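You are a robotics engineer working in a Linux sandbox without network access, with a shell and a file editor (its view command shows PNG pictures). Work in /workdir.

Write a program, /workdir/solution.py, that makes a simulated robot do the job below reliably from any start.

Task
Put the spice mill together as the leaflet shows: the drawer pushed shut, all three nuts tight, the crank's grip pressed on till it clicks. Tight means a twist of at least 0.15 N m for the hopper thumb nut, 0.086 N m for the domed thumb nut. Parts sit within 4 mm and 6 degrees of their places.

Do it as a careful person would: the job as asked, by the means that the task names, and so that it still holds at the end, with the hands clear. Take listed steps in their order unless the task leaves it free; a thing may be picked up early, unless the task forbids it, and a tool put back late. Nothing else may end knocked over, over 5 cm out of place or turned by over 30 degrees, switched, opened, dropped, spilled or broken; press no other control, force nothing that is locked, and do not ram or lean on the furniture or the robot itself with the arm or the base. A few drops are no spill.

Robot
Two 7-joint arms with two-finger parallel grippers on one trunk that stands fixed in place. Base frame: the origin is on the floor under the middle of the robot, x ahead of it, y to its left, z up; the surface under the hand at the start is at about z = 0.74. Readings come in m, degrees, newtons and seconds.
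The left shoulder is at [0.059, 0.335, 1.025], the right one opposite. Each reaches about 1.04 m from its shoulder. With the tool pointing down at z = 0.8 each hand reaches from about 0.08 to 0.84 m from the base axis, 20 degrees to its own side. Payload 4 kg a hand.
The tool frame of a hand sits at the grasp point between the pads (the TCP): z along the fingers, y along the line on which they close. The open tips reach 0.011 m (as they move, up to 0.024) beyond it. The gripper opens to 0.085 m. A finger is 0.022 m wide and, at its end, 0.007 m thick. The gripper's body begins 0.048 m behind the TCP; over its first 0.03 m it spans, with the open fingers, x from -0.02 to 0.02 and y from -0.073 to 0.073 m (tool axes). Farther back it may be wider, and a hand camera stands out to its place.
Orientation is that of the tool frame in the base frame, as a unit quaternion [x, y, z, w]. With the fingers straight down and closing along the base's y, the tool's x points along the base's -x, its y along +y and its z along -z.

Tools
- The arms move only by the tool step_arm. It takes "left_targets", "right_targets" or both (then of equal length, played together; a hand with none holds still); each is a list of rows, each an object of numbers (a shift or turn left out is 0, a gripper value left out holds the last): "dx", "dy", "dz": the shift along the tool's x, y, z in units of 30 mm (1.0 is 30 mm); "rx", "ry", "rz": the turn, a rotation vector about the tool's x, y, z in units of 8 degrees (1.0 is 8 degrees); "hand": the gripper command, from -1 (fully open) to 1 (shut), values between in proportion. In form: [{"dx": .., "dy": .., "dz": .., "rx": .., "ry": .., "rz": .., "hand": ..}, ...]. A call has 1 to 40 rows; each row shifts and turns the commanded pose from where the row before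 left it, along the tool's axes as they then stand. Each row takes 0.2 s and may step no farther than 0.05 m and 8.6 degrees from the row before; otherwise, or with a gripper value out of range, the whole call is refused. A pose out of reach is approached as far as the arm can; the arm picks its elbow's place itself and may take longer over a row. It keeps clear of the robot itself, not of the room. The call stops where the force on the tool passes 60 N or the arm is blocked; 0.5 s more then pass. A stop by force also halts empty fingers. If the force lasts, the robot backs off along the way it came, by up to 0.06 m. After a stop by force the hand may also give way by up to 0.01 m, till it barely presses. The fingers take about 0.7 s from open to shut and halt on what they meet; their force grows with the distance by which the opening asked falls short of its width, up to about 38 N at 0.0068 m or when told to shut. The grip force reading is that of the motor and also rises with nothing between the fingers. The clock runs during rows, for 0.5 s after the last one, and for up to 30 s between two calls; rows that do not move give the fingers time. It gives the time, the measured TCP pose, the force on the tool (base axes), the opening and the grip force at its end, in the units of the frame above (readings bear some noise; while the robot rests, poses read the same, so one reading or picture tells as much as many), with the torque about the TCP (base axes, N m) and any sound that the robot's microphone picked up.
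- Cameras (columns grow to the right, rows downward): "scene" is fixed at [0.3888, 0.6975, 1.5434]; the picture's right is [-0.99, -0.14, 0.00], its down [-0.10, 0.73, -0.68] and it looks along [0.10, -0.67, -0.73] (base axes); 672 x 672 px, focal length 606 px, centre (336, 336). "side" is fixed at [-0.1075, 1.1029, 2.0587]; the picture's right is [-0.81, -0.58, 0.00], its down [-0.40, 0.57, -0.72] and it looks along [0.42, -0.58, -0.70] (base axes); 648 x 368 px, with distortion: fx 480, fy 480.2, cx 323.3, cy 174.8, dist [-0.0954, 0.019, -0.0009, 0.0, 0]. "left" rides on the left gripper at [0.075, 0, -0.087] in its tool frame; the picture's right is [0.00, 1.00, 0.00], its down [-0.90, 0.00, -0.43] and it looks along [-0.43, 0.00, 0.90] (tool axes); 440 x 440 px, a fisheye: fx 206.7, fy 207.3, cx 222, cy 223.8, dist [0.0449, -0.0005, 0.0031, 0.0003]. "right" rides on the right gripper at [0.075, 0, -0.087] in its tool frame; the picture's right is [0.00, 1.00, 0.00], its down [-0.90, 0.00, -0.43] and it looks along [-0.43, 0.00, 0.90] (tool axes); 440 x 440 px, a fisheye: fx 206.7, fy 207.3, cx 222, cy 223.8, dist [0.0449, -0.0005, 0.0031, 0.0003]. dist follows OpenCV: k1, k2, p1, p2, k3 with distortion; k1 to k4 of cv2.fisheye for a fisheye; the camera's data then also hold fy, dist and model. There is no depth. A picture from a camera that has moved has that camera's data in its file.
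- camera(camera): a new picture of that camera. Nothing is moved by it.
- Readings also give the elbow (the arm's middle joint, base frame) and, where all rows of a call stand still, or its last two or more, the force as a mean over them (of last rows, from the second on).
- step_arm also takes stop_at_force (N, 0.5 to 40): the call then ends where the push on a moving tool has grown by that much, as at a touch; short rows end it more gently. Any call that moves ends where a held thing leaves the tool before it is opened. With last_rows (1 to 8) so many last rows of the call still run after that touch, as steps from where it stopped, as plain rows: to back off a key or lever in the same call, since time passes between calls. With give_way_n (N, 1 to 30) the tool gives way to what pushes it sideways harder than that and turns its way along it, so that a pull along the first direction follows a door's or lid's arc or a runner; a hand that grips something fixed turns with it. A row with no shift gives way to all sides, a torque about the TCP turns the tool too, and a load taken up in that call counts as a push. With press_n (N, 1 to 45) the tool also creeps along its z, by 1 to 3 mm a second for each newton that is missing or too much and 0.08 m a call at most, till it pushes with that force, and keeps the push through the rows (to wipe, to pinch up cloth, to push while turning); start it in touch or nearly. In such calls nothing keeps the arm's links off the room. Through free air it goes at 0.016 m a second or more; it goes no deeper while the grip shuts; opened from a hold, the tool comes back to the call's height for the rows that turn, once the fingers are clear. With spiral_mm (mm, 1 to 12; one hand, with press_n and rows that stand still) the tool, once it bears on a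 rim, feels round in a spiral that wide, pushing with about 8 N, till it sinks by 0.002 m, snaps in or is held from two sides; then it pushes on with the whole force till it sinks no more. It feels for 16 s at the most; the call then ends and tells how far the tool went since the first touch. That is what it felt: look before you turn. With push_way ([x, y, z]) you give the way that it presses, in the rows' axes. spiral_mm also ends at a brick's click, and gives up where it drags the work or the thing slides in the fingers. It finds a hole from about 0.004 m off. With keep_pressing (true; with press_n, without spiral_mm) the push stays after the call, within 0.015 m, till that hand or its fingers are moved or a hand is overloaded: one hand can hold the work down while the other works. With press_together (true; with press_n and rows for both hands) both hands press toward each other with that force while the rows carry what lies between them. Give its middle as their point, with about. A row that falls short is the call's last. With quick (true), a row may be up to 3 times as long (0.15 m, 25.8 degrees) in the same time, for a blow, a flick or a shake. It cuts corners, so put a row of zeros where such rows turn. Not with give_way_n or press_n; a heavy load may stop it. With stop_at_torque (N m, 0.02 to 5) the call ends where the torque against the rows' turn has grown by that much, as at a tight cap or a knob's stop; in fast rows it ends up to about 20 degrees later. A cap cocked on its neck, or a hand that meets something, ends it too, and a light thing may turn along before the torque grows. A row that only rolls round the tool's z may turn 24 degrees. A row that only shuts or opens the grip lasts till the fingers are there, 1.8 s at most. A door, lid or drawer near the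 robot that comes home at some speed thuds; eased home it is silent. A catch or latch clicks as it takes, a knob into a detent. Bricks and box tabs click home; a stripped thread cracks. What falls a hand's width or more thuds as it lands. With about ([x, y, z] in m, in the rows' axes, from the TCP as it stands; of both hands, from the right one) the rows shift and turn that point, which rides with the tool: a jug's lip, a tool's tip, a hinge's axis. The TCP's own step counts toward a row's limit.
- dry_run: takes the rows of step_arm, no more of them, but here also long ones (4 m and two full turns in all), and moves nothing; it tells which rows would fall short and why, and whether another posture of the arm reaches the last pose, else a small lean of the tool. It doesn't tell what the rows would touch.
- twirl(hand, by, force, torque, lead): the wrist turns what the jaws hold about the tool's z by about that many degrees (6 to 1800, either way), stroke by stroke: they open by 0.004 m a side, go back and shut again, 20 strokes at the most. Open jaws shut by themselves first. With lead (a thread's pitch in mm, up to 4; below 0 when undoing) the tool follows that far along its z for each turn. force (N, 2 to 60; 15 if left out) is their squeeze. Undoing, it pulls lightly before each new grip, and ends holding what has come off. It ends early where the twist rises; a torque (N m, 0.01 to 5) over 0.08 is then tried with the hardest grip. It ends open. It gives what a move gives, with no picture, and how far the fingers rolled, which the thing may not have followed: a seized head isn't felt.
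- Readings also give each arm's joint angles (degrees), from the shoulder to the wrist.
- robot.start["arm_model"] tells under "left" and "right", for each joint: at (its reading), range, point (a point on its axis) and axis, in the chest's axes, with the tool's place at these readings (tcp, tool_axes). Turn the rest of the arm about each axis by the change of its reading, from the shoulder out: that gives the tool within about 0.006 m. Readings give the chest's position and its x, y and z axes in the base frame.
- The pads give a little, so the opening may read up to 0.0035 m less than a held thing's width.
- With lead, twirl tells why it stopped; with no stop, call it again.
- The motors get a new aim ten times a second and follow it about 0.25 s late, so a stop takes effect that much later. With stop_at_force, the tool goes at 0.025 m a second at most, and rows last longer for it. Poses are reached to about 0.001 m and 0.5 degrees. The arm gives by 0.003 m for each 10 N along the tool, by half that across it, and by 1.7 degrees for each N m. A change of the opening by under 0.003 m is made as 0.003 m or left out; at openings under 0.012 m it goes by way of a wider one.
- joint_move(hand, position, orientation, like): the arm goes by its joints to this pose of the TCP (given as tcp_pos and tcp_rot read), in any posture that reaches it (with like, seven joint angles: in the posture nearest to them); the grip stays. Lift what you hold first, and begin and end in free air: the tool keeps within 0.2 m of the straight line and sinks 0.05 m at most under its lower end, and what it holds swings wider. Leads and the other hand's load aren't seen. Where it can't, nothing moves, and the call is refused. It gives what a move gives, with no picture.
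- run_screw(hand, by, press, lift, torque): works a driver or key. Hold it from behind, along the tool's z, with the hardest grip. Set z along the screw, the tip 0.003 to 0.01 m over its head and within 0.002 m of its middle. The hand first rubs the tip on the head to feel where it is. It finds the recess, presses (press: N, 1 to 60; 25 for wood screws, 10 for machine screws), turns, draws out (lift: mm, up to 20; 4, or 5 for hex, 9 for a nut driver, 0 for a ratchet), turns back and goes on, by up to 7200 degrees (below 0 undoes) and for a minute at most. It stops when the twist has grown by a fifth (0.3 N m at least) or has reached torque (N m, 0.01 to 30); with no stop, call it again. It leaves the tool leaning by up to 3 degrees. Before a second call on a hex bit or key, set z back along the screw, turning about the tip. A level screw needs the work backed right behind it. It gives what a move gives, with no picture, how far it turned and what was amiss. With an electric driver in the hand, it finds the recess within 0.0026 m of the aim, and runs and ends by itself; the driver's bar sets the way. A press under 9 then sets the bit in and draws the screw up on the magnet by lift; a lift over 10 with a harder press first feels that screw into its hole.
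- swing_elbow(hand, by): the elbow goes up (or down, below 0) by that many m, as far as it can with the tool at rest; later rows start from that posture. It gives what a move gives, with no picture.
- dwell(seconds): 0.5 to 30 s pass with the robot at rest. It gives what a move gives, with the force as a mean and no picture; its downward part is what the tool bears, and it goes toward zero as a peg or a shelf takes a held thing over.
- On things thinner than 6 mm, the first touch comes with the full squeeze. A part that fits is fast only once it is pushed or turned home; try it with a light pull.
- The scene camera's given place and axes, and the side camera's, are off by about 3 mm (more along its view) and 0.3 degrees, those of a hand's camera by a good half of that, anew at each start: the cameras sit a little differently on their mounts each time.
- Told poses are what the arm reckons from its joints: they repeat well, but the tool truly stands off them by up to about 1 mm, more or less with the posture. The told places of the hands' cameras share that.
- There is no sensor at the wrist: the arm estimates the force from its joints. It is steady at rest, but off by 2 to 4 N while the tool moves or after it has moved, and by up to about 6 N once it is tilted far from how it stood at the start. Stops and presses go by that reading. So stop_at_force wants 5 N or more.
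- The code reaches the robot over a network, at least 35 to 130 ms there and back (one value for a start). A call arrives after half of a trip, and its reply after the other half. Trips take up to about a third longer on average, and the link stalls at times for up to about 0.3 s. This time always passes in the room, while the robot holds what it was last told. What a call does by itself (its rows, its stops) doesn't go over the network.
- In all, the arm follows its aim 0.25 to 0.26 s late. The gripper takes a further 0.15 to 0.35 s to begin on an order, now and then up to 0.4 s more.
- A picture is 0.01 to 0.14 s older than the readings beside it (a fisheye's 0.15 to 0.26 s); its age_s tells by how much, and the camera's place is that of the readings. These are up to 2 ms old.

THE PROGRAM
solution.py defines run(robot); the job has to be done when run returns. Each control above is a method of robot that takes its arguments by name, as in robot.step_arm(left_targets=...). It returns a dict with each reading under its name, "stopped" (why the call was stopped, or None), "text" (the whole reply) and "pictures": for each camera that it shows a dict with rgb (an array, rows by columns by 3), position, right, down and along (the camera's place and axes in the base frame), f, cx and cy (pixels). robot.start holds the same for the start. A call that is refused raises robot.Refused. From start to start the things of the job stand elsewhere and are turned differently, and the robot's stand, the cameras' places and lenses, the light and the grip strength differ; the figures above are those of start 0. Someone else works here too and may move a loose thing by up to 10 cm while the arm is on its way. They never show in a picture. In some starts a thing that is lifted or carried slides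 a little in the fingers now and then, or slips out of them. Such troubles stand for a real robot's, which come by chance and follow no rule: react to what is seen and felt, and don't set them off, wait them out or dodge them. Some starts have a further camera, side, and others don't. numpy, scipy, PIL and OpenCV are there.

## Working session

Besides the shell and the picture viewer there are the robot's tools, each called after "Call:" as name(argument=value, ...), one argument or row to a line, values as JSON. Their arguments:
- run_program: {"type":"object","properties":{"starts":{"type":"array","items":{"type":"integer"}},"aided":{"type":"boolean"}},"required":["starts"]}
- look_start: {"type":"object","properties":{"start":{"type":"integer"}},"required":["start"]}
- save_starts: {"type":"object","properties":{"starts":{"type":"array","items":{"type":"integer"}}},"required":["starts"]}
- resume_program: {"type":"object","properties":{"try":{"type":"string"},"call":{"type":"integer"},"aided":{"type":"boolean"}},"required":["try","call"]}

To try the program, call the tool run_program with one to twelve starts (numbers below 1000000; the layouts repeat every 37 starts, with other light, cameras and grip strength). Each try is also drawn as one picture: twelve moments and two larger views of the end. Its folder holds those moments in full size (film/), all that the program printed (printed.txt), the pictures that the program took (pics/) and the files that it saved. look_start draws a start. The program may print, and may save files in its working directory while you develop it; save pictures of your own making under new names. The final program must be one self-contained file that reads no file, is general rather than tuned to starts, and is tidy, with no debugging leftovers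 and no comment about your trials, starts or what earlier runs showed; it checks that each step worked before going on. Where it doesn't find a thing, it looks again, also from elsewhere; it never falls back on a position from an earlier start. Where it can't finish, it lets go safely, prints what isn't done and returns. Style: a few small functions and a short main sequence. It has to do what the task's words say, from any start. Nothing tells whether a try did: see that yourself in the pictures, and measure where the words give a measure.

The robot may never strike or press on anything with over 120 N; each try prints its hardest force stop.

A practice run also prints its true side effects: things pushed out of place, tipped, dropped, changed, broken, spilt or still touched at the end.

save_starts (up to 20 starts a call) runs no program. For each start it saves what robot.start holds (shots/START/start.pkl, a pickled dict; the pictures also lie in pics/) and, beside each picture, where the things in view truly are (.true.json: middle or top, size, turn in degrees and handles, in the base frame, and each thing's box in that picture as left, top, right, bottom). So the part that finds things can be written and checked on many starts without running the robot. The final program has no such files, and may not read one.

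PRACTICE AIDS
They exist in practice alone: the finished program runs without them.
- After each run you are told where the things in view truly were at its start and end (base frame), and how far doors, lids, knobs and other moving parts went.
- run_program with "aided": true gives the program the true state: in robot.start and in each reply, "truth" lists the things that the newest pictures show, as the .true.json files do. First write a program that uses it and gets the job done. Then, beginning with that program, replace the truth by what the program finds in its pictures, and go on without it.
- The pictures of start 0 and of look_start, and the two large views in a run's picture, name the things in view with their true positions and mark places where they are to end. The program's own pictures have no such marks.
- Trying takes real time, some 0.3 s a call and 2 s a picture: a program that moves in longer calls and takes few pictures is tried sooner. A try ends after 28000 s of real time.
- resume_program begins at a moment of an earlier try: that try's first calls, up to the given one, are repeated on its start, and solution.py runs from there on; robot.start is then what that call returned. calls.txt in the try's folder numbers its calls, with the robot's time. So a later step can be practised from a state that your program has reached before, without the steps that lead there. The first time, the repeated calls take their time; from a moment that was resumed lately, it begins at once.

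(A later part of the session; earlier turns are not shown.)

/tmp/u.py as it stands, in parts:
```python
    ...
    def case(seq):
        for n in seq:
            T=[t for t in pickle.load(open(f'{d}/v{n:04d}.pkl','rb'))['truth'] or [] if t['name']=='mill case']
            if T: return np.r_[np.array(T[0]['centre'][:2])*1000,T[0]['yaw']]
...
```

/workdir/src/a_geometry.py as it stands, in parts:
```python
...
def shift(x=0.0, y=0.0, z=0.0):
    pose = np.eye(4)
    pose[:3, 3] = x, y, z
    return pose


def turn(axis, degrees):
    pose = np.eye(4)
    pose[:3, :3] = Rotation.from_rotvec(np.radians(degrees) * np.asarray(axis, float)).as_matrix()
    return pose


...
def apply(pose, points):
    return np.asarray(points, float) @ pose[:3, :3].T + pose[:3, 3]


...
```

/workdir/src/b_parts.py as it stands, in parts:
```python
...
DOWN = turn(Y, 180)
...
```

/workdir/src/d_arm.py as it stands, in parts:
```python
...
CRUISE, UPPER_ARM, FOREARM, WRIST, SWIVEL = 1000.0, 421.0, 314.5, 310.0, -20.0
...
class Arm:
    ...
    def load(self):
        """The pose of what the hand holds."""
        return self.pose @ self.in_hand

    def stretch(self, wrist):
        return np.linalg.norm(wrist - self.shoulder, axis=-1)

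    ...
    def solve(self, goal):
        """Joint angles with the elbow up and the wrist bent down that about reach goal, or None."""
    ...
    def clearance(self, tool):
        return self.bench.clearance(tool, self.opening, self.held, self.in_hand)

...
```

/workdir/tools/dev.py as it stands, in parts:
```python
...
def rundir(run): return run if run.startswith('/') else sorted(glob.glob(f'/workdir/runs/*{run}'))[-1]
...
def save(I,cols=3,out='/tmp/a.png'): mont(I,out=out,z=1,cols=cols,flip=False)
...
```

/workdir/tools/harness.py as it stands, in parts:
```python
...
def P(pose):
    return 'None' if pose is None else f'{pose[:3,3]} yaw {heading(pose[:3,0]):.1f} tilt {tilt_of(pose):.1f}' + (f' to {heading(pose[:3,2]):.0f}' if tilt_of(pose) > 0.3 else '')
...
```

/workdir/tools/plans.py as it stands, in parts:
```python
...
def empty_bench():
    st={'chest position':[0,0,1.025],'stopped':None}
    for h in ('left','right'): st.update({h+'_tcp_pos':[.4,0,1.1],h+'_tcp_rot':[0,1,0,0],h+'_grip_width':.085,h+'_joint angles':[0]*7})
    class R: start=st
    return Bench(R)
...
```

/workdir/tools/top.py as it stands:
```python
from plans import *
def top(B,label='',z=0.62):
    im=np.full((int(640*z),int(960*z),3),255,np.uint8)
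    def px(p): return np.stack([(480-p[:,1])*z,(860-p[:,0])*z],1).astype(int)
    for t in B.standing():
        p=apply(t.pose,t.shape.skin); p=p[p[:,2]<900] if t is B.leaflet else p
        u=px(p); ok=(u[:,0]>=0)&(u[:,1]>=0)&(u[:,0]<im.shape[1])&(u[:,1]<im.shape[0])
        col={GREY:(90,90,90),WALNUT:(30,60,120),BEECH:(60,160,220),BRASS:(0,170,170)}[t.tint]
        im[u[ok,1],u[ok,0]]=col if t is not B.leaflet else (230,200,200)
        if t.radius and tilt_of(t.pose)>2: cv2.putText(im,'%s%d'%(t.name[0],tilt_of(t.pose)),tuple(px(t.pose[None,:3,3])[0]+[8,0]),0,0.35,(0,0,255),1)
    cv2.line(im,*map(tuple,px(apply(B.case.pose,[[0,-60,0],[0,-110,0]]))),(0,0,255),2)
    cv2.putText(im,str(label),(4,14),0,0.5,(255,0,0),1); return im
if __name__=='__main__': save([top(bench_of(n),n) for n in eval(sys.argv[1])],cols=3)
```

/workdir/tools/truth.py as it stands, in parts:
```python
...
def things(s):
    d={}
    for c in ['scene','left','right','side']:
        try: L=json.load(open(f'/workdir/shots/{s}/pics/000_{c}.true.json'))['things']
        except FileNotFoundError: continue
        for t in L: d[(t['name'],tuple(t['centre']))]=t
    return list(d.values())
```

```bash
cd /workdir && for s in 76 91; do grep -A7 "STEP push the drawer" runs/038_start$s/log.txt | cut -c1-150 | head -6; done; cat > /tmp/e.py <<'E'
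import sys; sys.path.insert(0,'/workdir/tools')
from plans import *
from top import top
def from_ck(run,k):
    d=pickle.load(open(f'{rundir(run)}/ck_{k:02d}.pkl','rb')); B=empty_bench(); B.site=d['site']
    for k,v in d['things'].items(): vars(B.things[k]).update(v)
    return B
if __name__=='__main__':
  I=[]
  for s in (74,76,90,91):
    B=from_ck(f'038_start{s}',3); I.append(top(B,s)); out=-B.things['drawer'].seat[1,3]-6
    def pusher(out, side): return (B.case.pose @ shift(0, -76 - out, 29) @ turn(X, 20) @ turn(Z, 90 * side) @ DOWN @ shift(11 * side, 0, -18))
    print(s,P(B.case.pose),'out',round(out))
    for side in (1,-1): print('  side',side,'clear %.1f'%B.clearance(pusher(out+12,side),0),[(a.name,[round(a.stretch(apply(pusher(y,side),-WRIST*Z))) for y in (out+12,-3)],[a.solve(pusher(y,side)) is not None for y in (out+12,-3)]) for a in B.arms])
  save(I,cols=2)
E
python3 /tmp/e.py
```

```text
[158 314s] STEP push the drawer shut
[163 320s] confirm case 0.80 moved [-1.   0.3 -0. ] 0.6 err [ 0.3 -1.   0.4] tilt 0 dyaw -0.4 
[163 320s] drawer out 42 err [ 0.2 -0.2  0.1] tilt 0 dyaw 0.6
[163 320s] TROUBLE the drawer is not shut ['shut_drawer']
Trouble: the drawer is not shut
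[203 363s] confirm case 0.67 moved [-0.7 -1.4  0. ] 0.4 err [-0.3 -2.4  0.4] tilt 0 dyaw -0.0 
[196 356s] STEP push the drawer shut
[201 364s] confirm case 0.77 moved [ 0.3  0.4 -0. ] 0.5 err [-0.6  0.7  0.4] tilt 0 dyaw 0.1 
[201 364s] drawer out 43 err [-0.6 -0.2  0.1] tilt 0 dyaw -0.9
[201 364s] TROUBLE the drawer is not shut ['shut_drawer']
Trouble: the drawer is not shut
[241 412s] confirm case 0.65 moved [ 0.6 -0.8  0. ] 0.8 err [ 0.  -0.1  0.4] tilt 0 dyaw 0.8 
74 [554.05 119.93 752.  ] yaw 143.6 tilt 0.0 out 42
  side 1 clear 11.3 [('left', [648, 617], [True, True]), ('right', [923, 867], [False, False])]
  side -1 clear 11.3 [('left', [648, 617], [True, True]), ('right', [923, 867], [False, False])]
76 [529.26 141.14 752.  ] yaw -121.0 tilt 0.0 out 42
  side 1 clear 11.3 [('left', [269, 322], [False, False]), ('right', [660, 654], [False, False])]
  side -1 clear 11.3 [('left', [269, 322], [False, False]), ('right', [660, 654], [False, False])]
90 [594.29  53.3  752.  ] yaw 156.4 tilt 0.0 out 42
  side 1 clear 11.4 [('left', [641, 625], [True, True]), ('right', [890, 838], [False, False])]
  side -1 clear 11.4 [('left', [641, 625], [True, True]), ('right', [890, 838], [False, False])]
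91 [537.53  96.99 752.  ] yaw 105.5 tilt 0.0 out 43
  side 1 clear 11.2 [('left', [745, 695], [False, True]), ('right', [881, 826], [False, False])]
  side -1 clear 11.2 [('left', [745, 695], [False, True]), ('right', [881, 826], [False, False])]
```

View /tmp/a.png

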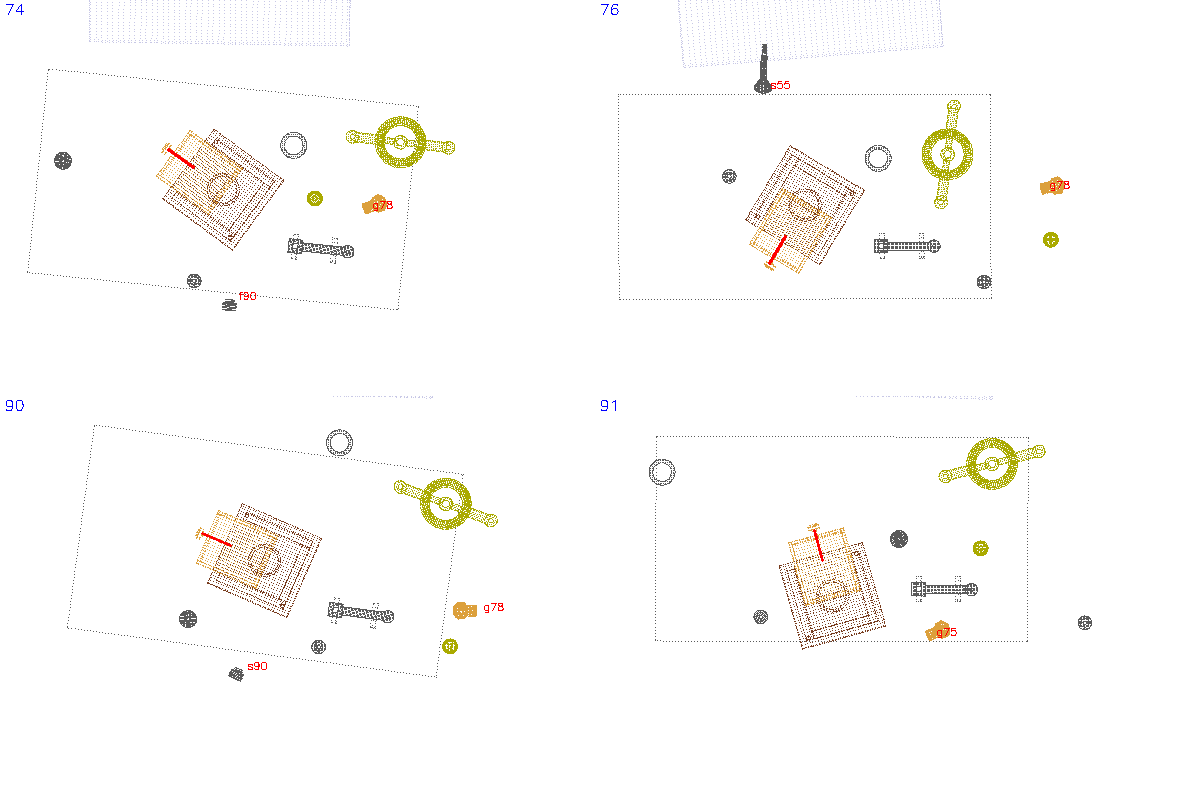

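```bash
cd /workdir; wc -l src/*.py; cat src/a_geometry.py src/b_parts.py
```

```text
  211 src/a_geometry.py
  171 src/b_parts.py
  149 src/c_vision.py
  218 src/d_arm.py
   84 src/e_bench.py
  163 src/f_search.py
  175 src/g_plan.py
  307 src/h_skills.py
  317 src/i_steps.py
 1795 total
"""Assembles the spice mill. Lengths are in mm, angles in degrees, poses are 4 x 4 matrices."""
import contextlib
import copy
import dataclasses
import functools
import itertools
import operator
import re
import time

import cv2
import numpy as np
from scipy import ndimage
from scipy.spatial import cKDTree
from scipy.spatial.transform import Rotation

# ---------------------------------------------------------------- poses

X, Y, Z = np.eye(3)
first = operator.itemgetter(0)


def unit(v):
    return v / (np.linalg.norm(v, axis=-1, keepdims=True) + 1e-12)


def shift(x=0.0, y=0.0, z=0.0):
    pose = np.eye(4)
    pose[:3, 3] = x, y, z
    return pose


def turn(axis, degrees):
    pose = np.eye(4)
    pose[:3, :3] = Rotation.from_rotvec(np.radians(degrees) * np.asarray(axis, float)).as_matrix()
    return pose


def inv(pose):
    return np.linalg.inv(pose)


def apply(pose, points):
    return np.asarray(points, float) @ pose[:3, :3].T + pose[:3, 3]


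def rotvec(pose):
    return np.degrees(Rotation.from_matrix(pose[:3, :3]).as_rotvec())


def tilt_of(pose):
    return np.degrees(np.arccos(np.clip(pose[2, 2], -1, 1)))


def heading(vector):
    return np.degrees(np.arctan2(vector[1], vector[0]))


def wrap(angle, period=360):
    return (angle + period / 2) % period - period / 2


def grid(xs, ys):
    return np.array([(x, y, 0) for x in xs for y in ys], float)


def upright(pose):
    """The pose with its z axis set vertical by the shortest turn."""
    level = turn(unit(np.cross(pose[:3, 2], Z)), tilt_of(pose)) @ pose
    level[:3, 3] = pose[:3, 3]
    return level


# ---------------------------------------------------------------- shapes

class Box:
    bands = ()

    def __init__(self, x, y, z):
        self.low, self.high = np.array([x, y, z], float).T

    def inside(self, points):
        return np.all((points >= self.low) & (points <= self.high), -1)

    def creases(self, spacing):
        """Points on the edges, each with the normals of the two faces that meet there."""
        middle, half, axes = (self.low + self.high) / 2, (self.high - self.low) / 2, np.eye(3)
        for k, a, b in itertools.product(range(3), (-1, 1), (-1, 1)):
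            count = max(1, round(2 * half[k] / spacing))
            along = (np.arange(count)[:, None] + 0.5) / count * 2 - 1
            one, other = a * axes[k - 1], b * axes[k - 2]
            for point in middle + half * (along * axes[k] + one + other):
                yield point, one, other


class Lathe:
    """A turned solid; its profile runs anticlockwise through (radius, height) pairs."""

    def __init__(self, profile, pose=np.eye(4)):
        self.profile, self.pose = np.array(profile, float).reshape(-1, 2), pose
        ends = np.roll(self.profile, -1, 0)
        self.normals = unit(ends - self.profile) @ [[0, -1], [1, 0]]
        self.bands = [band for band in zip(self.profile, ends, self.normals) if band[2][0] > 0.1]
        r, z = self.profile[:, 0].max(), self.profile[:, 1]
        corners = apply(pose, [[-r, -r, z.min()], [r, r, z.max()]])
        self.low, self.high = corners.min(0), corners.max(0)

    def inside(self, points):
        local = apply(inv(self.pose), points)
        r, z, odd = np.hypot(local[..., 0], local[..., 1]), local[..., 2], False
        for (r0, z0), (r1, z1) in zip(self.profile, np.roll(self.profile, -1, 0)):
            if z0 != z1:
                odd = odd ^ (((z0 > z) != (z1 > z)) & (r < r0 + (z - z0) * (r1 - r0) / (z1 - z0)))
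        return odd

    def creases(self, spacing):
        for (r, z), one, other in zip(self.profile, np.roll(self.normals, 1, 0), self.normals):
            count = max(10, round(2 * np.pi * r / spacing)) if r > 0 else 0
            for angle in np.linspace(0, 2 * np.pi, count, endpoint=False):
                plane = np.array([[np.cos(angle), np.sin(angle), 0], Z]) @ self.pose[:3, :3].T
                yield (r, z) @ plane + self.pose[:3, 3], one @ plane, other @ plane

    def contour(self, eye, spacing):
        """Where the view from eye grazes the round faces: points, tangents and normals."""
        e = apply(inv(self.pose), eye)
        for start, end, normal in self.bands:
            cosine = (start[0] - normal[1] * (e[2] - start[1]) / normal[0]) / (np.hypot(e[0], e[1]) + 1e-9)
            count = max(1, round(np.hypot(*(end - start)) / spacing))
            for side in (-1, 1) if abs(cosine) < 1 else ():
                angle = np.arctan2(e[1], e[0]) + side * np.arccos(cosine)
                plane = np.array([[np.cos(angle), np.sin(angle), 0], Z]) @ self.pose[:3, :3].T
                points = (start + (np.arange(count)[:, None] + 0.5) / count * (end - start)) @ plane
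                yield np.stack(np.broadcast_arrays(points + self.pose[:3, 3], unit(end - start) @ plane,
                                                   normal @ plane), 1)


def tube(inner, outer, low, high, pose=np.eye(4)):
    return Lathe([inner, low, outer, low, outer, high, inner, high], pose)


class Shape:
    """A union of boxes and turned solids that tells which of its edges an eye sees."""

    def __init__(self, *solids, spacing=2.0, cell=0.5):
        self.solids, self.spacing, self.cell = solids, spacing, cell
        self.low = np.min([s.low for s in solids], 0) - 1.25 * cell
        self.high = np.max([s.high for s in solids], 0) + 2 * cell
        self.middle = (self.low + self.high) / 2
        points, one, other = np.array([c for s in solids for c in s.creases(spacing)]).transpose(1, 0, 2)
        outward = unit(one + other)
        flush = self.inside(points + 0.2 * one - 0.1 * other) | self.inside(points + 0.2 * other - 0.1 * one)
        square = np.abs(np.sum(one * other, 1)) < 0.3
        real = ~(flush & square) | self.inside(points + 0.2 * outward)
        self.edges = np.stack([points, unit(np.cross(one, other)), outward], 1)[real]
        self.faces = np.stack([one, other], 1)[real]
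        self.cells = np.zeros(np.ceil((self.high - self.low) / cell).astype(int), bool)
        for solid in solids:
            part = tuple(map(slice, *(((np.array([solid.low, solid.high]) - self.low) / cell).astype(int) + [[0], [1]])))
            self.cells[part] |= solid.inside(self.low + cell * (np.moveaxis(np.mgrid[part], 0, -1) + 0.5))
        skin = self.low + cell * (np.argwhere(self.cells & ~ndimage.binary_erosion(self.cells)) + 0.5)
        _, sparse = np.unique(np.floor(skin / (1.5 * spacing)), axis=0, return_index=True)
        self.skin = np.concatenate([skin[sparse], points])

    def inside(self, points):
        return np.any([s.inside(points) for s in self.solids], 0)

    def hides(self, points, eye):
        """Which points lie behind or in this shape, seen from eye."""
        rays = eye - points
        length = np.linalg.norm(rays, axis=1, keepdims=True)
        rays = rays / length + 1e-9
        bounds = np.stack([self.low - points, self.high - points]) / rays
        near, far = np.maximum(bounds.min(0).max(1), 1.5 * self.cell), np.minimum(bounds.max(0).min(1), length[:, 0])
        hit = near < far
        if hit.any():
            steps = near[hit, None] + (far - near)[hit, None] * np.linspace(0, 1, 48) ** 1.5
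            index = (points[hit, None] + steps[..., None] * rays[hit, None] - self.low) / self.cell
            index = np.clip(index.astype(int), 0, np.array(self.cells.shape) - 1)
            hit[hit] = self.cells[index[..., 0], index[..., 1], index[..., 2]].any(1)
        return hit

    def outline(self, eye):
        """The visible edge points with their tangents and outward directions, and which of them bound the shape."""
        facing = np.einsum('nkj,nj->nk', self.faces, unit(eye - self.edges[:, 0])) > 0.03
        sharp = np.sum(self.faces[:, 0] * self.faces[:, 1], 1) < 0.75
        shown = np.where(sharp, facing.any(1), facing.sum(1) == 1)
        edges = np.concatenate([self.edges[shown]] + [
            line for s in self.solids if s.bands for line in s.contour(eye, self.spacing)])
        lifted = edges[:, 0] + 1.2 * self.cell * edges[:, 2]
        seen = ~self.hides(lifted, eye)
        buried = ~seen & self.inside(lifted)
        if buried.any():
            seen[buried] = ~self.hides(edges[buried, 0] + 3 * self.cell * unit(eye - edges[buried, 0]), eye)
        return edges[seen]

    @functools.cache
    def sketch(self, direction):
        """A sparse outline as seen from afar in a direction."""
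        edges = self.outline(self.middle + 300 * unit(np.array(direction)))
        return edges[::len(edges) // 70 + 1]


class Wire:
    """Straight edges that are always in sight, each given by its two ends."""

    def __init__(self, lines, spacing):
        self.edges = np.array([(point, unit(end - start), 0 * end) for start, end in np.array(lines, float)
                               for point in np.linspace(start, end, round(np.linalg.norm(end - start) / spacing) + 1)])

    def outline(self, eye):
        return self.edges


# ---------------------------------------------------------------- the things on the table

TABLE_TOP, BOARD_TOP = 740.0, 752.0
FLOOR, DECK, STUD, STUD_TOP, CRANK_SEAT, CRANK_PIN = 8.0, 66.0, 55.15, 84.0, 62.0, 85.0
NUT_SEAT, DOME_SEAT, THREAD = DECK + 4, DECK + 74, 5.5
GREY, WALNUT, BEECH, BRASS = (0.01, 0.02), (0.29, 0.22), (0.27, 0.39), (0.25, 0.8)  # log of red / green and green / blue


def square(half, low, high):
    return Box((-half, half), (-half, half), (low, high))


def rod(radius, low, high, pose=np.eye(4)):
    return Lathe([0, low, radius, low, radius, high, 0, high], pose)


def pair(x, y, z):
    """A box and its mirror image across x = 0."""
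    return Box(x, y, z), Box((-x[1], -x[0]), y, z)


def all_round(pose, step=15):
    return [pose @ turn(Z, angle) for angle in range(0, 360, step)]


@dataclasses.dataclass(eq=False)
class Hold:
    pose: np.ndarray  # of the hand, in the frame of the thing
    width: float  # between the fingers
    length: float  # of the line along which the pads touch the thing


@dataclasses.dataclass(eq=False)
class Thing:
    """Something on the table. Its own z axis points up when it stands on its foot, which is at z = 0."""

    name: str
    shape: Shape
    tint: tuple = GREY
    radius: float = 0  # of its body
    period: int = 0  # it looks the same when turned by this angle; 0 for a round thing
    tilts: tuple = (0,)  # at which it can lie
    width: float = 0  # between the fingers
    tips: float = 0  # the height of the fingertips when it is held from above
    band: tuple = ()  # the heights between which the fingers can hold it from the side
    seats: list = ()  # the poses in the case to which it may be brought
    entry: float = 0  # how far over its seat it meets what guides it there
    handles: tuple = (np.eye(4),)  # where it is held across the y axis; the first suits its mounting
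    pose: np.ndarray = None  # None while it is not known where it is
    seat: np.ndarray = None  # its pose in the case, once it is mounted
    turned: float = 0  # how far it has been screwed on

    @property
    def core(self):
        return np.array([0, 0, self.shape.middle[2] if self.tint is not GREY else 8])

    @property
    def elbowroom(self):
        """How far from the case its core has to be for the hand to get at it."""
        return 62 if tilt_of(self.pose) > 20 or self.name == "crank" else self.radius + 24 + 20 * (self.name == "drawer")

    def alike(self, pose):
        """The poses that look the same as this one."""
        return all_round(pose, self.period or 15)

    def holds(self):
        """The holds from above, of which the first two suit its mounting, then those from the side and by the ends."""
        def hand(height, lean, spin, bite, width):
            return shift(z=height) @ turn(Y, -lean) @ turn(Z, spin) @ DOWN @ shift(z=bite - tip_reach(width))

        holds = [Hold(handle @ hand(self.tips + abs(lean) / 9, lean, spin, 0, self.width), self.width, 12 - abs(lean) / 1.5)
                 for lean in (0, 12, -12) for handle in self.handles for spin in (0, 180)]
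        leans = range(-45, 46, 15) if self.period else range(0, 181, 10)
        for height, lean, spin, bite in itertools.product(np.linspace(*self.band, 5)[1:4], leans, (0, 180), (2, 6)) if self.band else ():
            pose = hand(height, lean, spin, bite, self.width)
            x, _, z = apply(inv(pose), np.outer(np.arange(*self.band) + 0.5, Z)).T
            depth = tip_reach(self.width) - z
            length = np.sum((depth > 0.5) & (np.abs(x) < np.minimum(10, 5 + depth)))
            holds += [Hold(handle @ pose, self.width, min(length, 12)) for handle in self.handles
                      if length >= 5 and hand_gap(handle @ pose, self.width + 3, self.shape.skin) > 0]
        tall = self.shape.edges[:, 0, 2].max()
        if not self.period and tall < 50:
            holds += [Hold(hand(tall / 2, 90, spin, 5, tall), tall, 7) for spin in (90, 270)]
        return holds


def make_things():
    case = Shape(square(69.8, 0, 9.6), square(69.8, 56.3, 65.5), *pair((47.5, 60), (-58.5, 58.5), (9.6, 56.3)),
                 Box((-47.5, 47.5), (46, 58.5), (9.6, 56.3)), tube(22, 26, 65.5, 71.5),
                 Box((-22, 22), (-4.3, 4.3), (64, 66.2)),
                 rod(3, 65.5, STUD_TOP, shift(STUD, STUD)), rod(3, 65.5, STUD_TOP, shift(-STUD, -STUD)),
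                 spacing=3, cell=1)
    drawer = Shape(*pair((41, 46), (-52, 52), (0, 43.4)), Box((-41, 41), (-52, -47), (0, 43.4)),
                   Box((-41, 41), (47, 52), (0, 43.4)), Box((-41, 41), (-47, 47), (0, 5)),
                   Lathe([0, 0, 3, 0, 3, 8, 9, 10, 9, 16, 6, 18, 0, 18], shift(0, -52, 23.5) @ turn(X, 90)),
                   spacing=3, cell=1)
    spindle = Shape(Lathe([0, 0, 13.7, 0, 13.7, 2.6, 5, 18.6, 5, CRANK_SEAT, 0, CRANK_SEAT]),
                    square(3.5, CRANK_SEAT, 73), rod(3, 73, 85), spacing=1.5)
    hopper = Shape(Lathe([26.7, 0, 30, 0, 30, 14, 41, 48, 38, 48, 26.7, 12]), tube(5.8, 11, 40, 54),
                   *pair((9, 38), (-4.8, 4.8), (46, 49.7)), *pair((29, 74), (-7.8, 7.8), (0, 3.8)),
                   tube(3.7, 10.3, 0, 3.8, shift(78)), tube(3.7, 10.3, 0, 3.8, shift(-78)), cell=0.7)
    crank = Shape(*pair((4, 11), (-11, 11), (0, 11.8)), Box((-4, 4), (-11, -4), (0, 11.8)),
                  Box((-4, 4), (4, 11), (0, 11.8)), Box((11, 79), (-6.6, 6.6), (0, 6)),
                  rod(10, 0, 6, shift(CRANK_PIN)), rod(2.8, 6, 19.3, shift(CRANK_PIN)), spacing=1.5)
    nut = Shape(Lathe([2.8, 0, 7, 0, 7, 5.3, 11, 5.3, 11, 17, 2.8, 17]), spacing=1.5)
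    dome = Shape(Lathe([3, 0, 12, 0, 12, 12, 10.5, 12, 9, 17.3, 3.6, 21, 0, 21, 0, 12, 3, 12]), spacing=1.5)
    grip = Shape(Lathe([3, 0, 8.8, 0, 8.8, 15, 12.8, 19.6, 13.7, 28.8, 11.9, 31.6, 6.4, 36, 0, 36, 0, 14, 3, 14]),
                 spacing=1.5)
    board = Shape(Box((-165, 165), (-300, 300), (0, 12)), Box((-100, -60), (-129, -121), (12, 20)),
                  Box((-100, -60), (-192, -184), (12, 20)), spacing=5, cell=2)
    board.skin = np.concatenate([board.edges[:, 0], board.skin[board.skin[:, 2] > 13]])
    leaflet = Shape(Box((0, 4), (-210, 210), (0, 326)), spacing=6, cell=2)
    walls = shift(0, -49.5), shift(0, 49.5), shift(43.5) @ turn(Z, 90), shift(-43.5) @ turn(Z, 90)
    studs = [all_round(shift(side * STUD, side * STUD, NUT_SEAT + THREAD)) for side in (1, -1)]
    deck, top = all_round(shift(z=DECK)), all_round(shift(z=DOME_SEAT + THREAD))
    things = [Thing("board", board), Thing("leaflet", leaflet),
              Thing("case", case, WALNUT, 70, 360, (0,), 52, DECK + 0.7, handles=all_round(np.eye(4), 30)[:6]),
              Thing("drawer", drawer, BEECH, 46, 360, (0,), 5, 34, (22, 44), [shift(0, -130, FLOOR)], handles=walls),
              Thing("hopper", hopper, BRASS, 41, 180, (0,), 22, 39, (40, 54), deck[3::12], 46),
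              Thing("grip", grip, BEECH, 14, 0, (0, 80, 138, 180), 27, 16, (20, 31), top, 12.5),
              Thing("domed nut", dome, BRASS, 12, 0, (0, 90, 120, 150), 24, 3, (0, 12), top, 6.5),
              Thing("crank", crank, GREY, 11, 360, (0,), 22, 2, (0, 12), top, 23),
              Thing("ring", Shape(tube(15, 21, 0, 15.5)), GREY, 21, 0, (0, 90), 42, 7.5, (0, 16), deck, 6),
              Thing("spindle", spindle, GREY, 14, 0, (0, 98, 70, 57), 10, 45, (24, 44), deck, 16),
              Thing("first nut", nut, GREY, 11, 0, (0, 90, 180), 22, 9, (5, 17), studs[0], 8.5),
              Thing("second nut", nut, GREY, 11, 0, (0, 90, 180), 22, 9, (5, 17), studs[1], 8.5)]
    return {thing.name: thing for thing in things}


# ---------------------------------------------------------------- the hand

FULL_OPENING = 85.0
DOWN = turn(Y, 180)
CAMERA_MOUNT = shift(75, 0, -87.3) @ turn(Y, -25.46) @ turn(Z, 90)
PAD_EDGES = np.array([[-11, 42.93, -24.3, -11, 42.93, 5.7], [-6, 43, 11.06, 6, 43, 11.06],
                      [11, 44.5, 7.44, 11, 48, 7.44], [11, 49.52, -24.3, 11, 49.52, 5.7],
                      [11, 44.32, -24.3, 11, 44.32, 5.7], [11, 44.5, -26.86, 11, 48.5, -26.86]]).reshape(-1, 2, 3)
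OPEN_PADS = Wire(np.concatenate([PAD_EDGES, PAD_EDGES * [1, -1, 1]]), 1.0)
CORNERS = np.array(list(itertools.product((0, 1), repeat=3)))


def tip_reach(opening):
    """How far the fingertips stand beyond the TCP."""
    return np.sqrt(57 ** 2 - (opening / 2 - 6) ** 2) - 32.8


def hand_boxes(opening):
    """The half of the hand at y > 0 as boxes (low and high corner): finger, links, palm, wrist and fittings."""
    y, z = opening / 2, tip_reach(opening)
    return np.array([[-6, y, z - 4, 6, y + 7, z], [-11, y, z - 10, 11, y + 7.5, z - 3.6],
                     [-11, y, z - 38, 11, y + 13, z - 10],
                     [-15, y + 2, z - 50, 15, y + 26, z - 35], [-20, y, z - 68, 20, min(73, y + 45), z - 50],
                     [-20, 0, -100, 20, 44, -48], [-20, 0, -100, 20, 73, z - 68], [-40, 0, -200, 40, 40, -100],
                     [-47, 0, -370, 47, 47, -200], [-58, 0, -124, -37, 20, -82], [37, 0, -125, 99, 15, -81],
                     [38, 0, -182, 86, 47, -129]]).reshape(-1, 2, 3)


def box_corners(boxes):
    corners = boxes[:, CORNERS, np.arange(3)]
    return np.concatenate([corners, corners * [1, -1, 1]])


def hand_gap(tool, opening, points):
    """How near the hand comes to any of the points, up to 40 mm."""
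    boxes, local = hand_boxes(opening), apply(inv(tool), points)
    local[:, 1] = np.abs(local[:, 1])
    near = local[np.all((local > boxes[:, 0].min(0) - 40) & (local < boxes[:, 1].max(0) + 40), 1), None]
    return np.sqrt(np.square(np.maximum(np.maximum(boxes[:, 0] - near, near - boxes[:, 1]), 0)).sum(2).min(initial=1600))
```

```bash
cd /workdir; cat src/c_vision.py src/d_arm.py
```

```text
# ---------------------------------------------------------------- pictures

OPPONENT = np.array([[1, 1, 1], [2.4, -2.4, 0], [1.2, 1.2, -2.4]], np.float32).T / 3


class View:
    """A picture of a hand's fisheye camera, with the pose of that camera and of the hand."""

    def __init__(self, picture, pose, tool, opening):
        self.tool = tool
        self.place(pose)
        self.focal, self.centre = np.array([picture["f"], picture["fy"]]), np.array([picture["cx"], picture["cy"]])
        self.bend = np.append(picture["dist"][::-1], 1.0)
        self.rgb = cv2.GaussianBlur(picture["rgb"].astype(np.float32), (0, 0), 0.5)
        self.image = self.rgb @ OPPONENT
        self.tint = -np.diff(np.log(self.rgb + 10), axis=2)
        self.free = np.zeros(self.rgb.shape[:2], np.uint8)
        self.free[4:-4, 4:-4] = 1
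        self.free &= cv2.circle(np.zeros_like(self.free), tuple(self.centre.astype(int)), 240, 1, -1)
        for corners in box_corners(hand_boxes(opening)[:7]).astype(float):
            frame = (corners[:, None] + np.linspace(0, 1, 5)[:, None, None, None] * (corners - corners[:, None]))
            cv2.fillConvexPoly(self.free, cv2.convexHull(self.project(apply(tool, frame.reshape(-1, 3))).astype(np.int32)), 0)

    def place(self, pose):
        self.eye, self.from_base = pose[:3, 3], inv(pose)

    def project(self, points):
        local = apply(self.from_base, points)
        radius = np.hypot(local[..., :1], local[..., 1:2]) + 1e-9
        angle = np.minimum(np.arctan2(radius, local[..., 2:]), 1.6)
        return self.centre + self.focal * local[..., :2] / radius * angle * np.polyval(self.bend, angle ** 2)

    def index(self, pixels):
        index = np.clip(np.rint(pixels).astype(int), 0, np.array(self.free.shape[::-1]) - 1)
        return index[..., 1], index[..., 0]

    def shows(self, pixels):
        return self.free[self.index(pixels)] > 0

    def ridges(self):
        """How clearly an edge runs through each pixel, for each of eight directions."""
        smooth = cv2.GaussianBlur(self.image, (0, 0), 0.6)
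        down, right = np.gradient(smooth, axis=(0, 1)) / (smooth[..., :1] + 25)
        slopes = np.array([np.linalg.norm(right * np.cos(a) + down * np.sin(a), axis=2) for a in np.arange(8) * np.pi / 8])
        return np.clip((np.roll(slopes, 4, 0) - slopes) / 0.05 - 0.15, 0, 1).astype(np.float32)

    def knots(self):
        """Where edges of all directions lie close together, as round a small thing."""
        return np.sort([cv2.GaussianBlur(ridge, (0, 0), 5) for ridge in self.ridges], 0)[:4].mean(0)

    def sees(self, points, others=()):
        seen = self.shows(self.project(points))
        for other, place in others:
            if seen.any():
                seen[seen] = ~other.hides(apply(inv(place), points[seen]), apply(inv(place), self.eye))
        return seen

    def tints(self, points, others=()):
        return self.tint[self.index(self.project(points[self.sees(points, others)]))]

    def sample(self, image, pixels):
        pixels = pixels.astype(np.float32)
        return cv2.remap(image, pixels[..., 0], pixels[..., 1], cv2.INTER_CUBIC, borderMode=cv2.BORDER_REPLICATE)

    def outline(self, shape, pose):
        return shape.outline(apply(inv(pose), self.eye))

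    def edges(self, shape, pose, others=()):
        """The edge points of a shape, in its own frame, that this picture should show."""
        edges = self.outline(shape, pose)
        return edges[self.sees(apply(pose, edges[:, 0]), others)]

    def probe(self, edges, pose, reach):
        """For each edge point: its pixel, its normal, and the offset and contrast of the nearest edge across it."""
        pixels = self.project(apply(pose, edges[:, 0]))
        along = unit(self.project(apply(pose, edges[:, 0] + 0.1 * edges[:, 1])) - pixels)
        normal = along @ [[0, 1], [-1, 0]]
        offsets = np.arange(-reach - 1, reach + 1.1, 0.5)
        line = pixels[:, None] + offsets[:, None] * normal[:, None]
        before, middle, after = (self.sample(self.image, line + k * along[:, None]) for k in (-1, 0, 1))
        level = middle[:, 1:-1, 0] + 25
        across = np.linalg.norm((before + middle + after)[:, 2:] - (before + middle + after)[:, :-2], axis=2) / 3
        slope = across / level
        left, peak, right = across[:, :-2], across[:, 1:-1], across[:, 2:]
        contrast = (slope - np.linalg.norm(after - before, axis=2)[:, 1:-1] / 2 / level)[:, 1:-1]
        merit = np.sqrt(np.clip(contrast, 0, 0.15)) * np.exp(-(offsets[2:-2] / reach) ** 2)
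        merit *= (peak >= left) & (peak > right)
        best = np.arange(len(edges)), merit.argmax(1)
        fine = 0.25 * (left - right)[best] / np.minimum((left + right - 2 * peak)[best], -1e-6)
        return pixels, normal, offsets[2:-2][best[1]] + np.clip(fine, -0.5, 0.5), contrast[best] * (merit[best] > 0)


def nudged(pose, step, pivot):
    """The pose turned about pivot and shifted, by a step given in the base frame."""
    return shift(*pivot + step[:3]) @ turn(step[3:], 1) @ shift(*-pivot) @ pose


def fit(shape, pose, views, slack, others=(), reaches=(5, 4, 3, 2, 2, 1.5), frame=None):
    """Draws a shape onto the edges in the views; slack is how far it may shift along and turn about the frame's axes."""
    frame = shift(*pose[:3, 3]) if frame is None else frame
    axes, pivot = np.kron(np.eye(2), frame[:3, :3]), frame[:3, 3]
    prior, total = axes @ np.diag(1 / np.square(slack)) @ axes.T, np.zeros(6)
    for count, reach in enumerate(reaches):
        if count % 3 == 0:
            outlines = [(view, view.edges(shape, pose, others)) for view in views]
        rows, gaps, weights = [np.zeros((0, 6))], [[]], [[]]
        for view, edges in outlines:
            if len(edges):
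                pixels, normal, offset, contrast = view.probe(edges, pose, reach)
                points = apply(pose, edges[:, 0])
                pull = np.sum((view.project(points + 0.1 * np.eye(3)[:, None]) - pixels) * normal, 2).T / 0.1
                rows.append(np.hstack([pull, np.radians(np.cross(points - pivot, pull))]))
                gaps.append(offset)
                weights.append(np.clip(contrast / 0.06 - 0.15, 0, 1))
        rows, gaps, weights, step = np.vstack(rows), np.concatenate(gaps), np.concatenate(weights), np.zeros(6)
        for width in (reach, reach / 2, reach / 3, reach / 3):
            trust = weights / (1 + ((gaps - rows @ step) / width) ** 2) ** 2 / width ** 2 / 4
            step = np.linalg.solve(rows.T * trust @ rows + prior, rows.T * trust @ gaps - prior @ total)
        pose, pivot, total = nudged(pose, step, pivot), pivot + step[:3], total + step
    return pose


def support(shape, pose, views, others=()):
    """The share of the shape's edges that the views show, and the number of edge points tested."""
    found = [[]]
    for view in views:
        edges = view.edges(shape, pose, others)
        if len(edges):
            _, _, offset, contrast = view.probe(edges, pose, 1.5)
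            found.append(np.clip(contrast / 0.05 - 0.15, 0, 1) * np.exp(-(offset / 1.1) ** 2))
    found = np.concatenate(found)
    return found.sum() / (len(found) + 5), len(found)


def scan(shape, pose, views, offsets):
    """Roughly how well the views show the shape when it is shifted by each of the offsets."""
    found, tested = 0, 0
    for view in views:
        edges = shape.sketch(tuple(np.rint(5 * unit(apply(inv(pose), view.eye) - shape.middle))))
        points = apply(pose, edges[:, 0])
        along = view.project(apply(pose, edges[:, 0] + edges[:, 1])) - view.project(points)
        direction = np.rint(heading(along.T) / 22.5).astype(int) % 8
        index = view.index(view.project(points + offsets[:, None]))
        found = found + np.mean(view.ridges[(direction, *index)] * view.free[index], 1)
        tested = tested + np.mean(view.free[index], 1)
    return found / (tested + 0.3)


# ---------------------------------------------------------------- the arms

CRUISE, UPPER_ARM, FOREARM, WRIST, SWIVEL = 1000.0, 421.0, 314.5, 310.0, -20.0


class Trouble(Exception):
    """A step went wrong, so that it has to be tried afresh."""


def lean_and_yaw(tool):
    """Splits a hand's orientation into its lean from straight down (a rotation vector) and its yaw."""
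    swing = unit(np.cross(-Z, tool[:3, 2])) * (180 - tilt_of(tool))
    return np.r_[swing, heading(-(turn(swing, -1) @ tool)[:3, 0])]


def at_height(pose, height):
    return shift(z=height - pose[2, 3]) @ pose


def between(start, goal, pace):
    """The poses of a straight move from start to goal, pace mm apart."""
    step = np.r_[goal[:3, 3] - start[:3, 3], rotvec(goal @ inv(start))]
    count = int(max(np.linalg.norm(step[:3]) / pace, np.linalg.norm(step[3:]) / min(8.2, pace))) + 1
    return [nudged(start, step * (k + 1) / count, start[:3, 3]) for k in range(count)]


class Arm:
    def __init__(self, robot, name, bench):
        self.robot, self.name, self.bench = robot, name, bench
        self.side = 1 if name == "left" else -1
        self.shoulder = 1000 * np.array(robot.start["chest position"]) + (59, 335 * self.side, 0)
        self.mount, self.cast, self.busy = CAMERA_MOUNT, 0, False
        self.held, self.hold, self.in_hand = None, None, None
        self.home = shift(330, 420 * self.side, 1040) @ turn(Z, 120 * self.side) @ DOWN
        self.read(robot.start)
        self.aim = self.pose

    @property
    def partner(self):
        return self.bench.arms[self is self.bench.arms[0]]

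    @property
    def load(self):
        """The pose of what the hand holds."""
        return self.pose @ self.in_hand

    def stretch(self, wrist):
        return np.linalg.norm(wrist - self.shoulder, axis=-1)

    def spans(self, goal):
        """Whether goal is within the arm's length and away from where the other hand is parked."""
        ends = apply(goal, [0 * Z, -WRIST * Z])
        return 280 < self.stretch(ends[1]) < 730 and np.hypot(*(ends - self.partner.home[:3, 3]).T[:2]).min() > 220

    def drawn_in(self, pose):
        """The pose shifted toward the shoulder till the arm reaches it with ease."""
        wrist = apply(pose, -WRIST * Z) - self.shoulder
        excess = np.hypot(*wrist[:2]) - np.sqrt(705 ** 2 - wrist[2] ** 2)
        return shift(*-max(0, excess) * unit(wrist[:2])) @ pose

    def solve(self, goal):
        """Joint angles with the elbow up and the wrist bent down that about reach goal, or None."""
        if not self.spans(goal):
            return None
        wrist = apply(goal, -WRIST * Z) - self.shoulder
        elbow = np.degrees(np.arccos((wrist @ wrist - UPPER_ARM ** 2 - FOREARM ** 2) / (2 * UPPER_ARM * FOREARM)))
        forearm = turn(Z, SWIVEL * self.side) @ turn(Y, elbow)
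        x, y, z = UPPER_ARM * Z + FOREARM * forearm[:3, 2]
        out = np.sqrt(max(0, wrist[:2] @ wrist[:2] - y ** 2))
        yaw, pitch = heading(wrist) - heading((out, y)), heading((wrist[2], out)) - heading((z, x))
        hand = inv(turn(Z, yaw) @ turn(Y, pitch) @ forearm) @ goal @ turn(Z, 180)
        twist, bend, roll = Rotation.from_matrix(hand[:3, :3]).as_euler("ZYZ", degrees=True)
        joints = np.array([-self.side * yaw, pitch, SWIVEL, elbow, self.side * twist, bend, self.side * roll])
        return joints if abs(twist) < 120 and 15 < bend < 112 and abs(roll) < 160 else None

    def read(self, reply):
        self.reply, self.stopped = reply, reply["stopped"]
        self.pose = shift(*1000 * np.array(reply[self.name + "_tcp_pos"]))
        self.pose[:3, :3] = Rotation.from_quat(reply[self.name + "_tcp_rot"]).as_matrix()
        self.opening, self.joints = 1000 * reply[self.name + "_grip_width"], reply[self.name + "_joint angles"]
        self.bench.sounds += str(reply.get("heard", ""))

    def rows(self, poses):
        steps = [inv(a) @ b for a, b in zip([self.aim, *poses], poses)]
        rows = [dict(zip(("dx", "dy", "dz", "rx", "ry", "rz"), np.r_[s[:3, 3] / 30, rotvec(s) / 8].tolist())) for s in steps]
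        return {self.name + "_targets": rows}

    def follow(self, poses, **options):
        """Moves through the poses; tells whether the hand got to the last one without a stop."""
        for batch in (poses[k:k + 40] for k in range(0, len(poses), 40)):
            self.read(self.robot.step_arm(**self.rows(batch), **options))
            yielded = self.stopped or "press_n" in options or "give_way_n" in options
            self.aim = self.pose if yielded else batch[-1]
            self.check_load()
            if self.stopped:
                return False
        return True

    def line(self, goal, pace=25, **options):
        return self.follow(between(self.aim, goal, pace), **options)

    def rise(self, height, pace=25, **options):
        return self.line(shift(z=height) @ self.aim, pace, **options)

    def roll(self, steps):
        """Turns the hand about its own axis by each of the steps."""
        self.follow([self.aim @ turn(Z, angle) for angle in np.cumsum(steps)])

    def settle(self, goal, like=None):
        """Goes to goal by the joints, which is more exact than a straight move."""
        self.read(self.robot.joint_move(hand=self.name, position=(goal[:3, 3] / 1000).tolist(),
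                                        orientation=Rotation.from_matrix(goal[:3, :3]).as_quat().tolist(),
                                        like=list(map(float, self.joints if like is None else like))))
        self.aim = self.pose if self.stopped else goal
        self.check_load()
        if self.stopped:
            raise Trouble(f"the {self.name} hand was stopped: {self.stopped}")

    def set_fingers(self, opening):
        self.read(self.robot.step_arm(**{self.name + "_targets": [{"hand": float(np.clip(1 - 2 * opening / FULL_OPENING, -1, 1))}]}))

    def twirl(self, angle, torque):
        """Screws on what is between the fingers; tells how far they rolled and whether the twist rose to torque."""
        self.read(self.robot.twirl(hand=self.name, by=angle, lead=1.0, force=15, torque=torque))
        self.aim = self.pose
        if self.stopped and "twist" not in self.stopped:
            raise Trouble(f"the turning ended early: {self.stopped}")
        return self.reply.get("fingers rolled", 0), "torque asked" in (self.stopped or "")

    def check_load(self):
        if self.held and (self.opening < max(1.5, self.hold.width - 8) or re.search("left the|slipped out", self.stopped or "")):
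            lost, self.held = self.held, None
            self.bench.put(lost, None)
            raise Trouble(f"the {lost.name} slipped out of the fingers")
        if self.held:
            self.bench.put(self.held, self.load)

    def release(self):
        self.held = None
        self.set_fingers(self.hold.width + 10)

    def withdraw(self, distance=40):
        self.line(self.aim @ shift(z=-distance), 10)

    def park(self):
        """Takes the hand out of the way, and the arm back to an easy posture."""
        if self.aim is not self.home:
            self.go(self.home, 30)
            self.settle(self.home, self.solve(self.home))

    def look(self):
        time.sleep(0.4)  # a picture is older than its readings, so the hand has to be at rest for a moment
        picture, tool = self.robot.camera(camera=self.name)["pictures"][self.name], np.eye(4)
        tool[:3, :3] = Rotation.from_matrix(np.stack([picture[k] for k in ("right", "down", "along")], 1)).as_matrix()
        tool = tool @ inv(CAMERA_MOUNT)
        tool[:3, 3] = self.pose[:3, 3]
        view = View(picture, tool @ self.mount, tool, self.opening)
        view.tint -= self.cast
        return view

    def calibrate(self, views):
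        """Learns how the camera sits on its mount from where the open pads show in the views."""
        unmasked = [copy.copy(view) for view in views]
        for view in unmasked:
            view.place(self.mount)
            view.free = np.ones_like(view.free)
        pads = [fit(OPEN_PADS, shift(*start), unmasked, [5, 5, 5, 0.01, 0.01, 0.01])
                for start in itertools.product((-3, 0, 3), (-2, 0, 2), (-4, 0, 4))]
        self.mount = inv(max(pads, key=lambda pose: support(OPEN_PADS, pose, unmasked)[0])) @ self.mount
        for view in views:
            view.place(view.tool @ self.mount)

    def clearance(self, tool):
        return self.bench.clearance(tool, self.opening, self.held, self.in_hand)

    def route(self, goal, winding, margin):
        """Poses from here to goal, raised wherever the hand or its load would come too near something."""
        start, end = lean_and_yaw(self.aim), lean_and_yaw(goal)
        end[3] = start[3] + winding + wrap(end[3] - start[3] - winding)
        way, swing = goal[:3, 3] - self.aim[:3, 3], end - start
        count = int(max(np.linalg.norm(way) / 22, (np.linalg.norm(swing[:3]) + abs(swing[3])) / 8)) + 1
        poses, heights = [], []
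        for share in np.linspace(0, 1, count + 1):
            angles = start + share * swing
            poses.append(shift(*self.aim[:3, 3] + share * way) @ turn(angles[:3], 1) @ turn(Z, angles[3]) @ DOWN)
            clear = (h for h in range(0, 300, 8) if self.clearance(shift(z=h) @ poses[-1]) >= margin)
            heights.append(poses[-1][2, 3] + (next(clear, 300) if 0 < share < 1 else 0))
        heights = np.minimum(np.maximum.accumulate(heights), np.maximum.accumulate(heights[::-1])[::-1])
        path = [self.aim]
        for pose, height in zip(poses[1:], heights[1:]):
            pose, climb = at_height(pose, height), height - path[-1][2, 3]
            if abs(climb) > abs(way[2]) / count + 1:
                corner = at_height(path[-1], height) if climb > 0 else at_height(pose, path[-1][2, 3])
                path += between(path[-1], corner, 25)
            path += between(path[-1], pose, 25)
        return path[1:]

    def in_reach(self, path):
        sparse = path[::-1][::len(path) // 40 + 1][::-1]
        return "fall short" not in self.robot.dry_run(**self.rows(sparse))["text"]

    def go(self, goal, margin=20):
        """Takes the hand to goal, clear of everything; by the joints, high up, if the posture has to change."""
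        joints = self.solve(goal)
        if joints is None:
            raise Trouble(f"the {self.name} hand does not reach where it is needed")
        path = self.route(goal, self.side * (self.joints[6] - joints[6]), margin)
        if self.joints[5] < 0 or abs(self.joints[2] - joints[2]) > 45 or not self.in_reach(path):
            height = max(CRUISE, *(pose[2, 3] for pose in path))
            self.follow(self.route(self.drawn_in(at_height(self.aim, height)), 0, margin))
            self.settle(self.drawn_in(shift(*goal[:2, 3], height) @ turn(Z, lean_and_yaw(goal)[3]) @ DOWN), joints)
            path = self.route(goal, 0, margin)
        if not self.follow(path) or np.linalg.norm(self.pose[:3, 3] - goal[:3, 3]) > 12:
            self.aim = self.pose
            raise Trouble(f"the {self.name} hand did not get to its goal: {self.stopped}")
        self.settle(goal)
```

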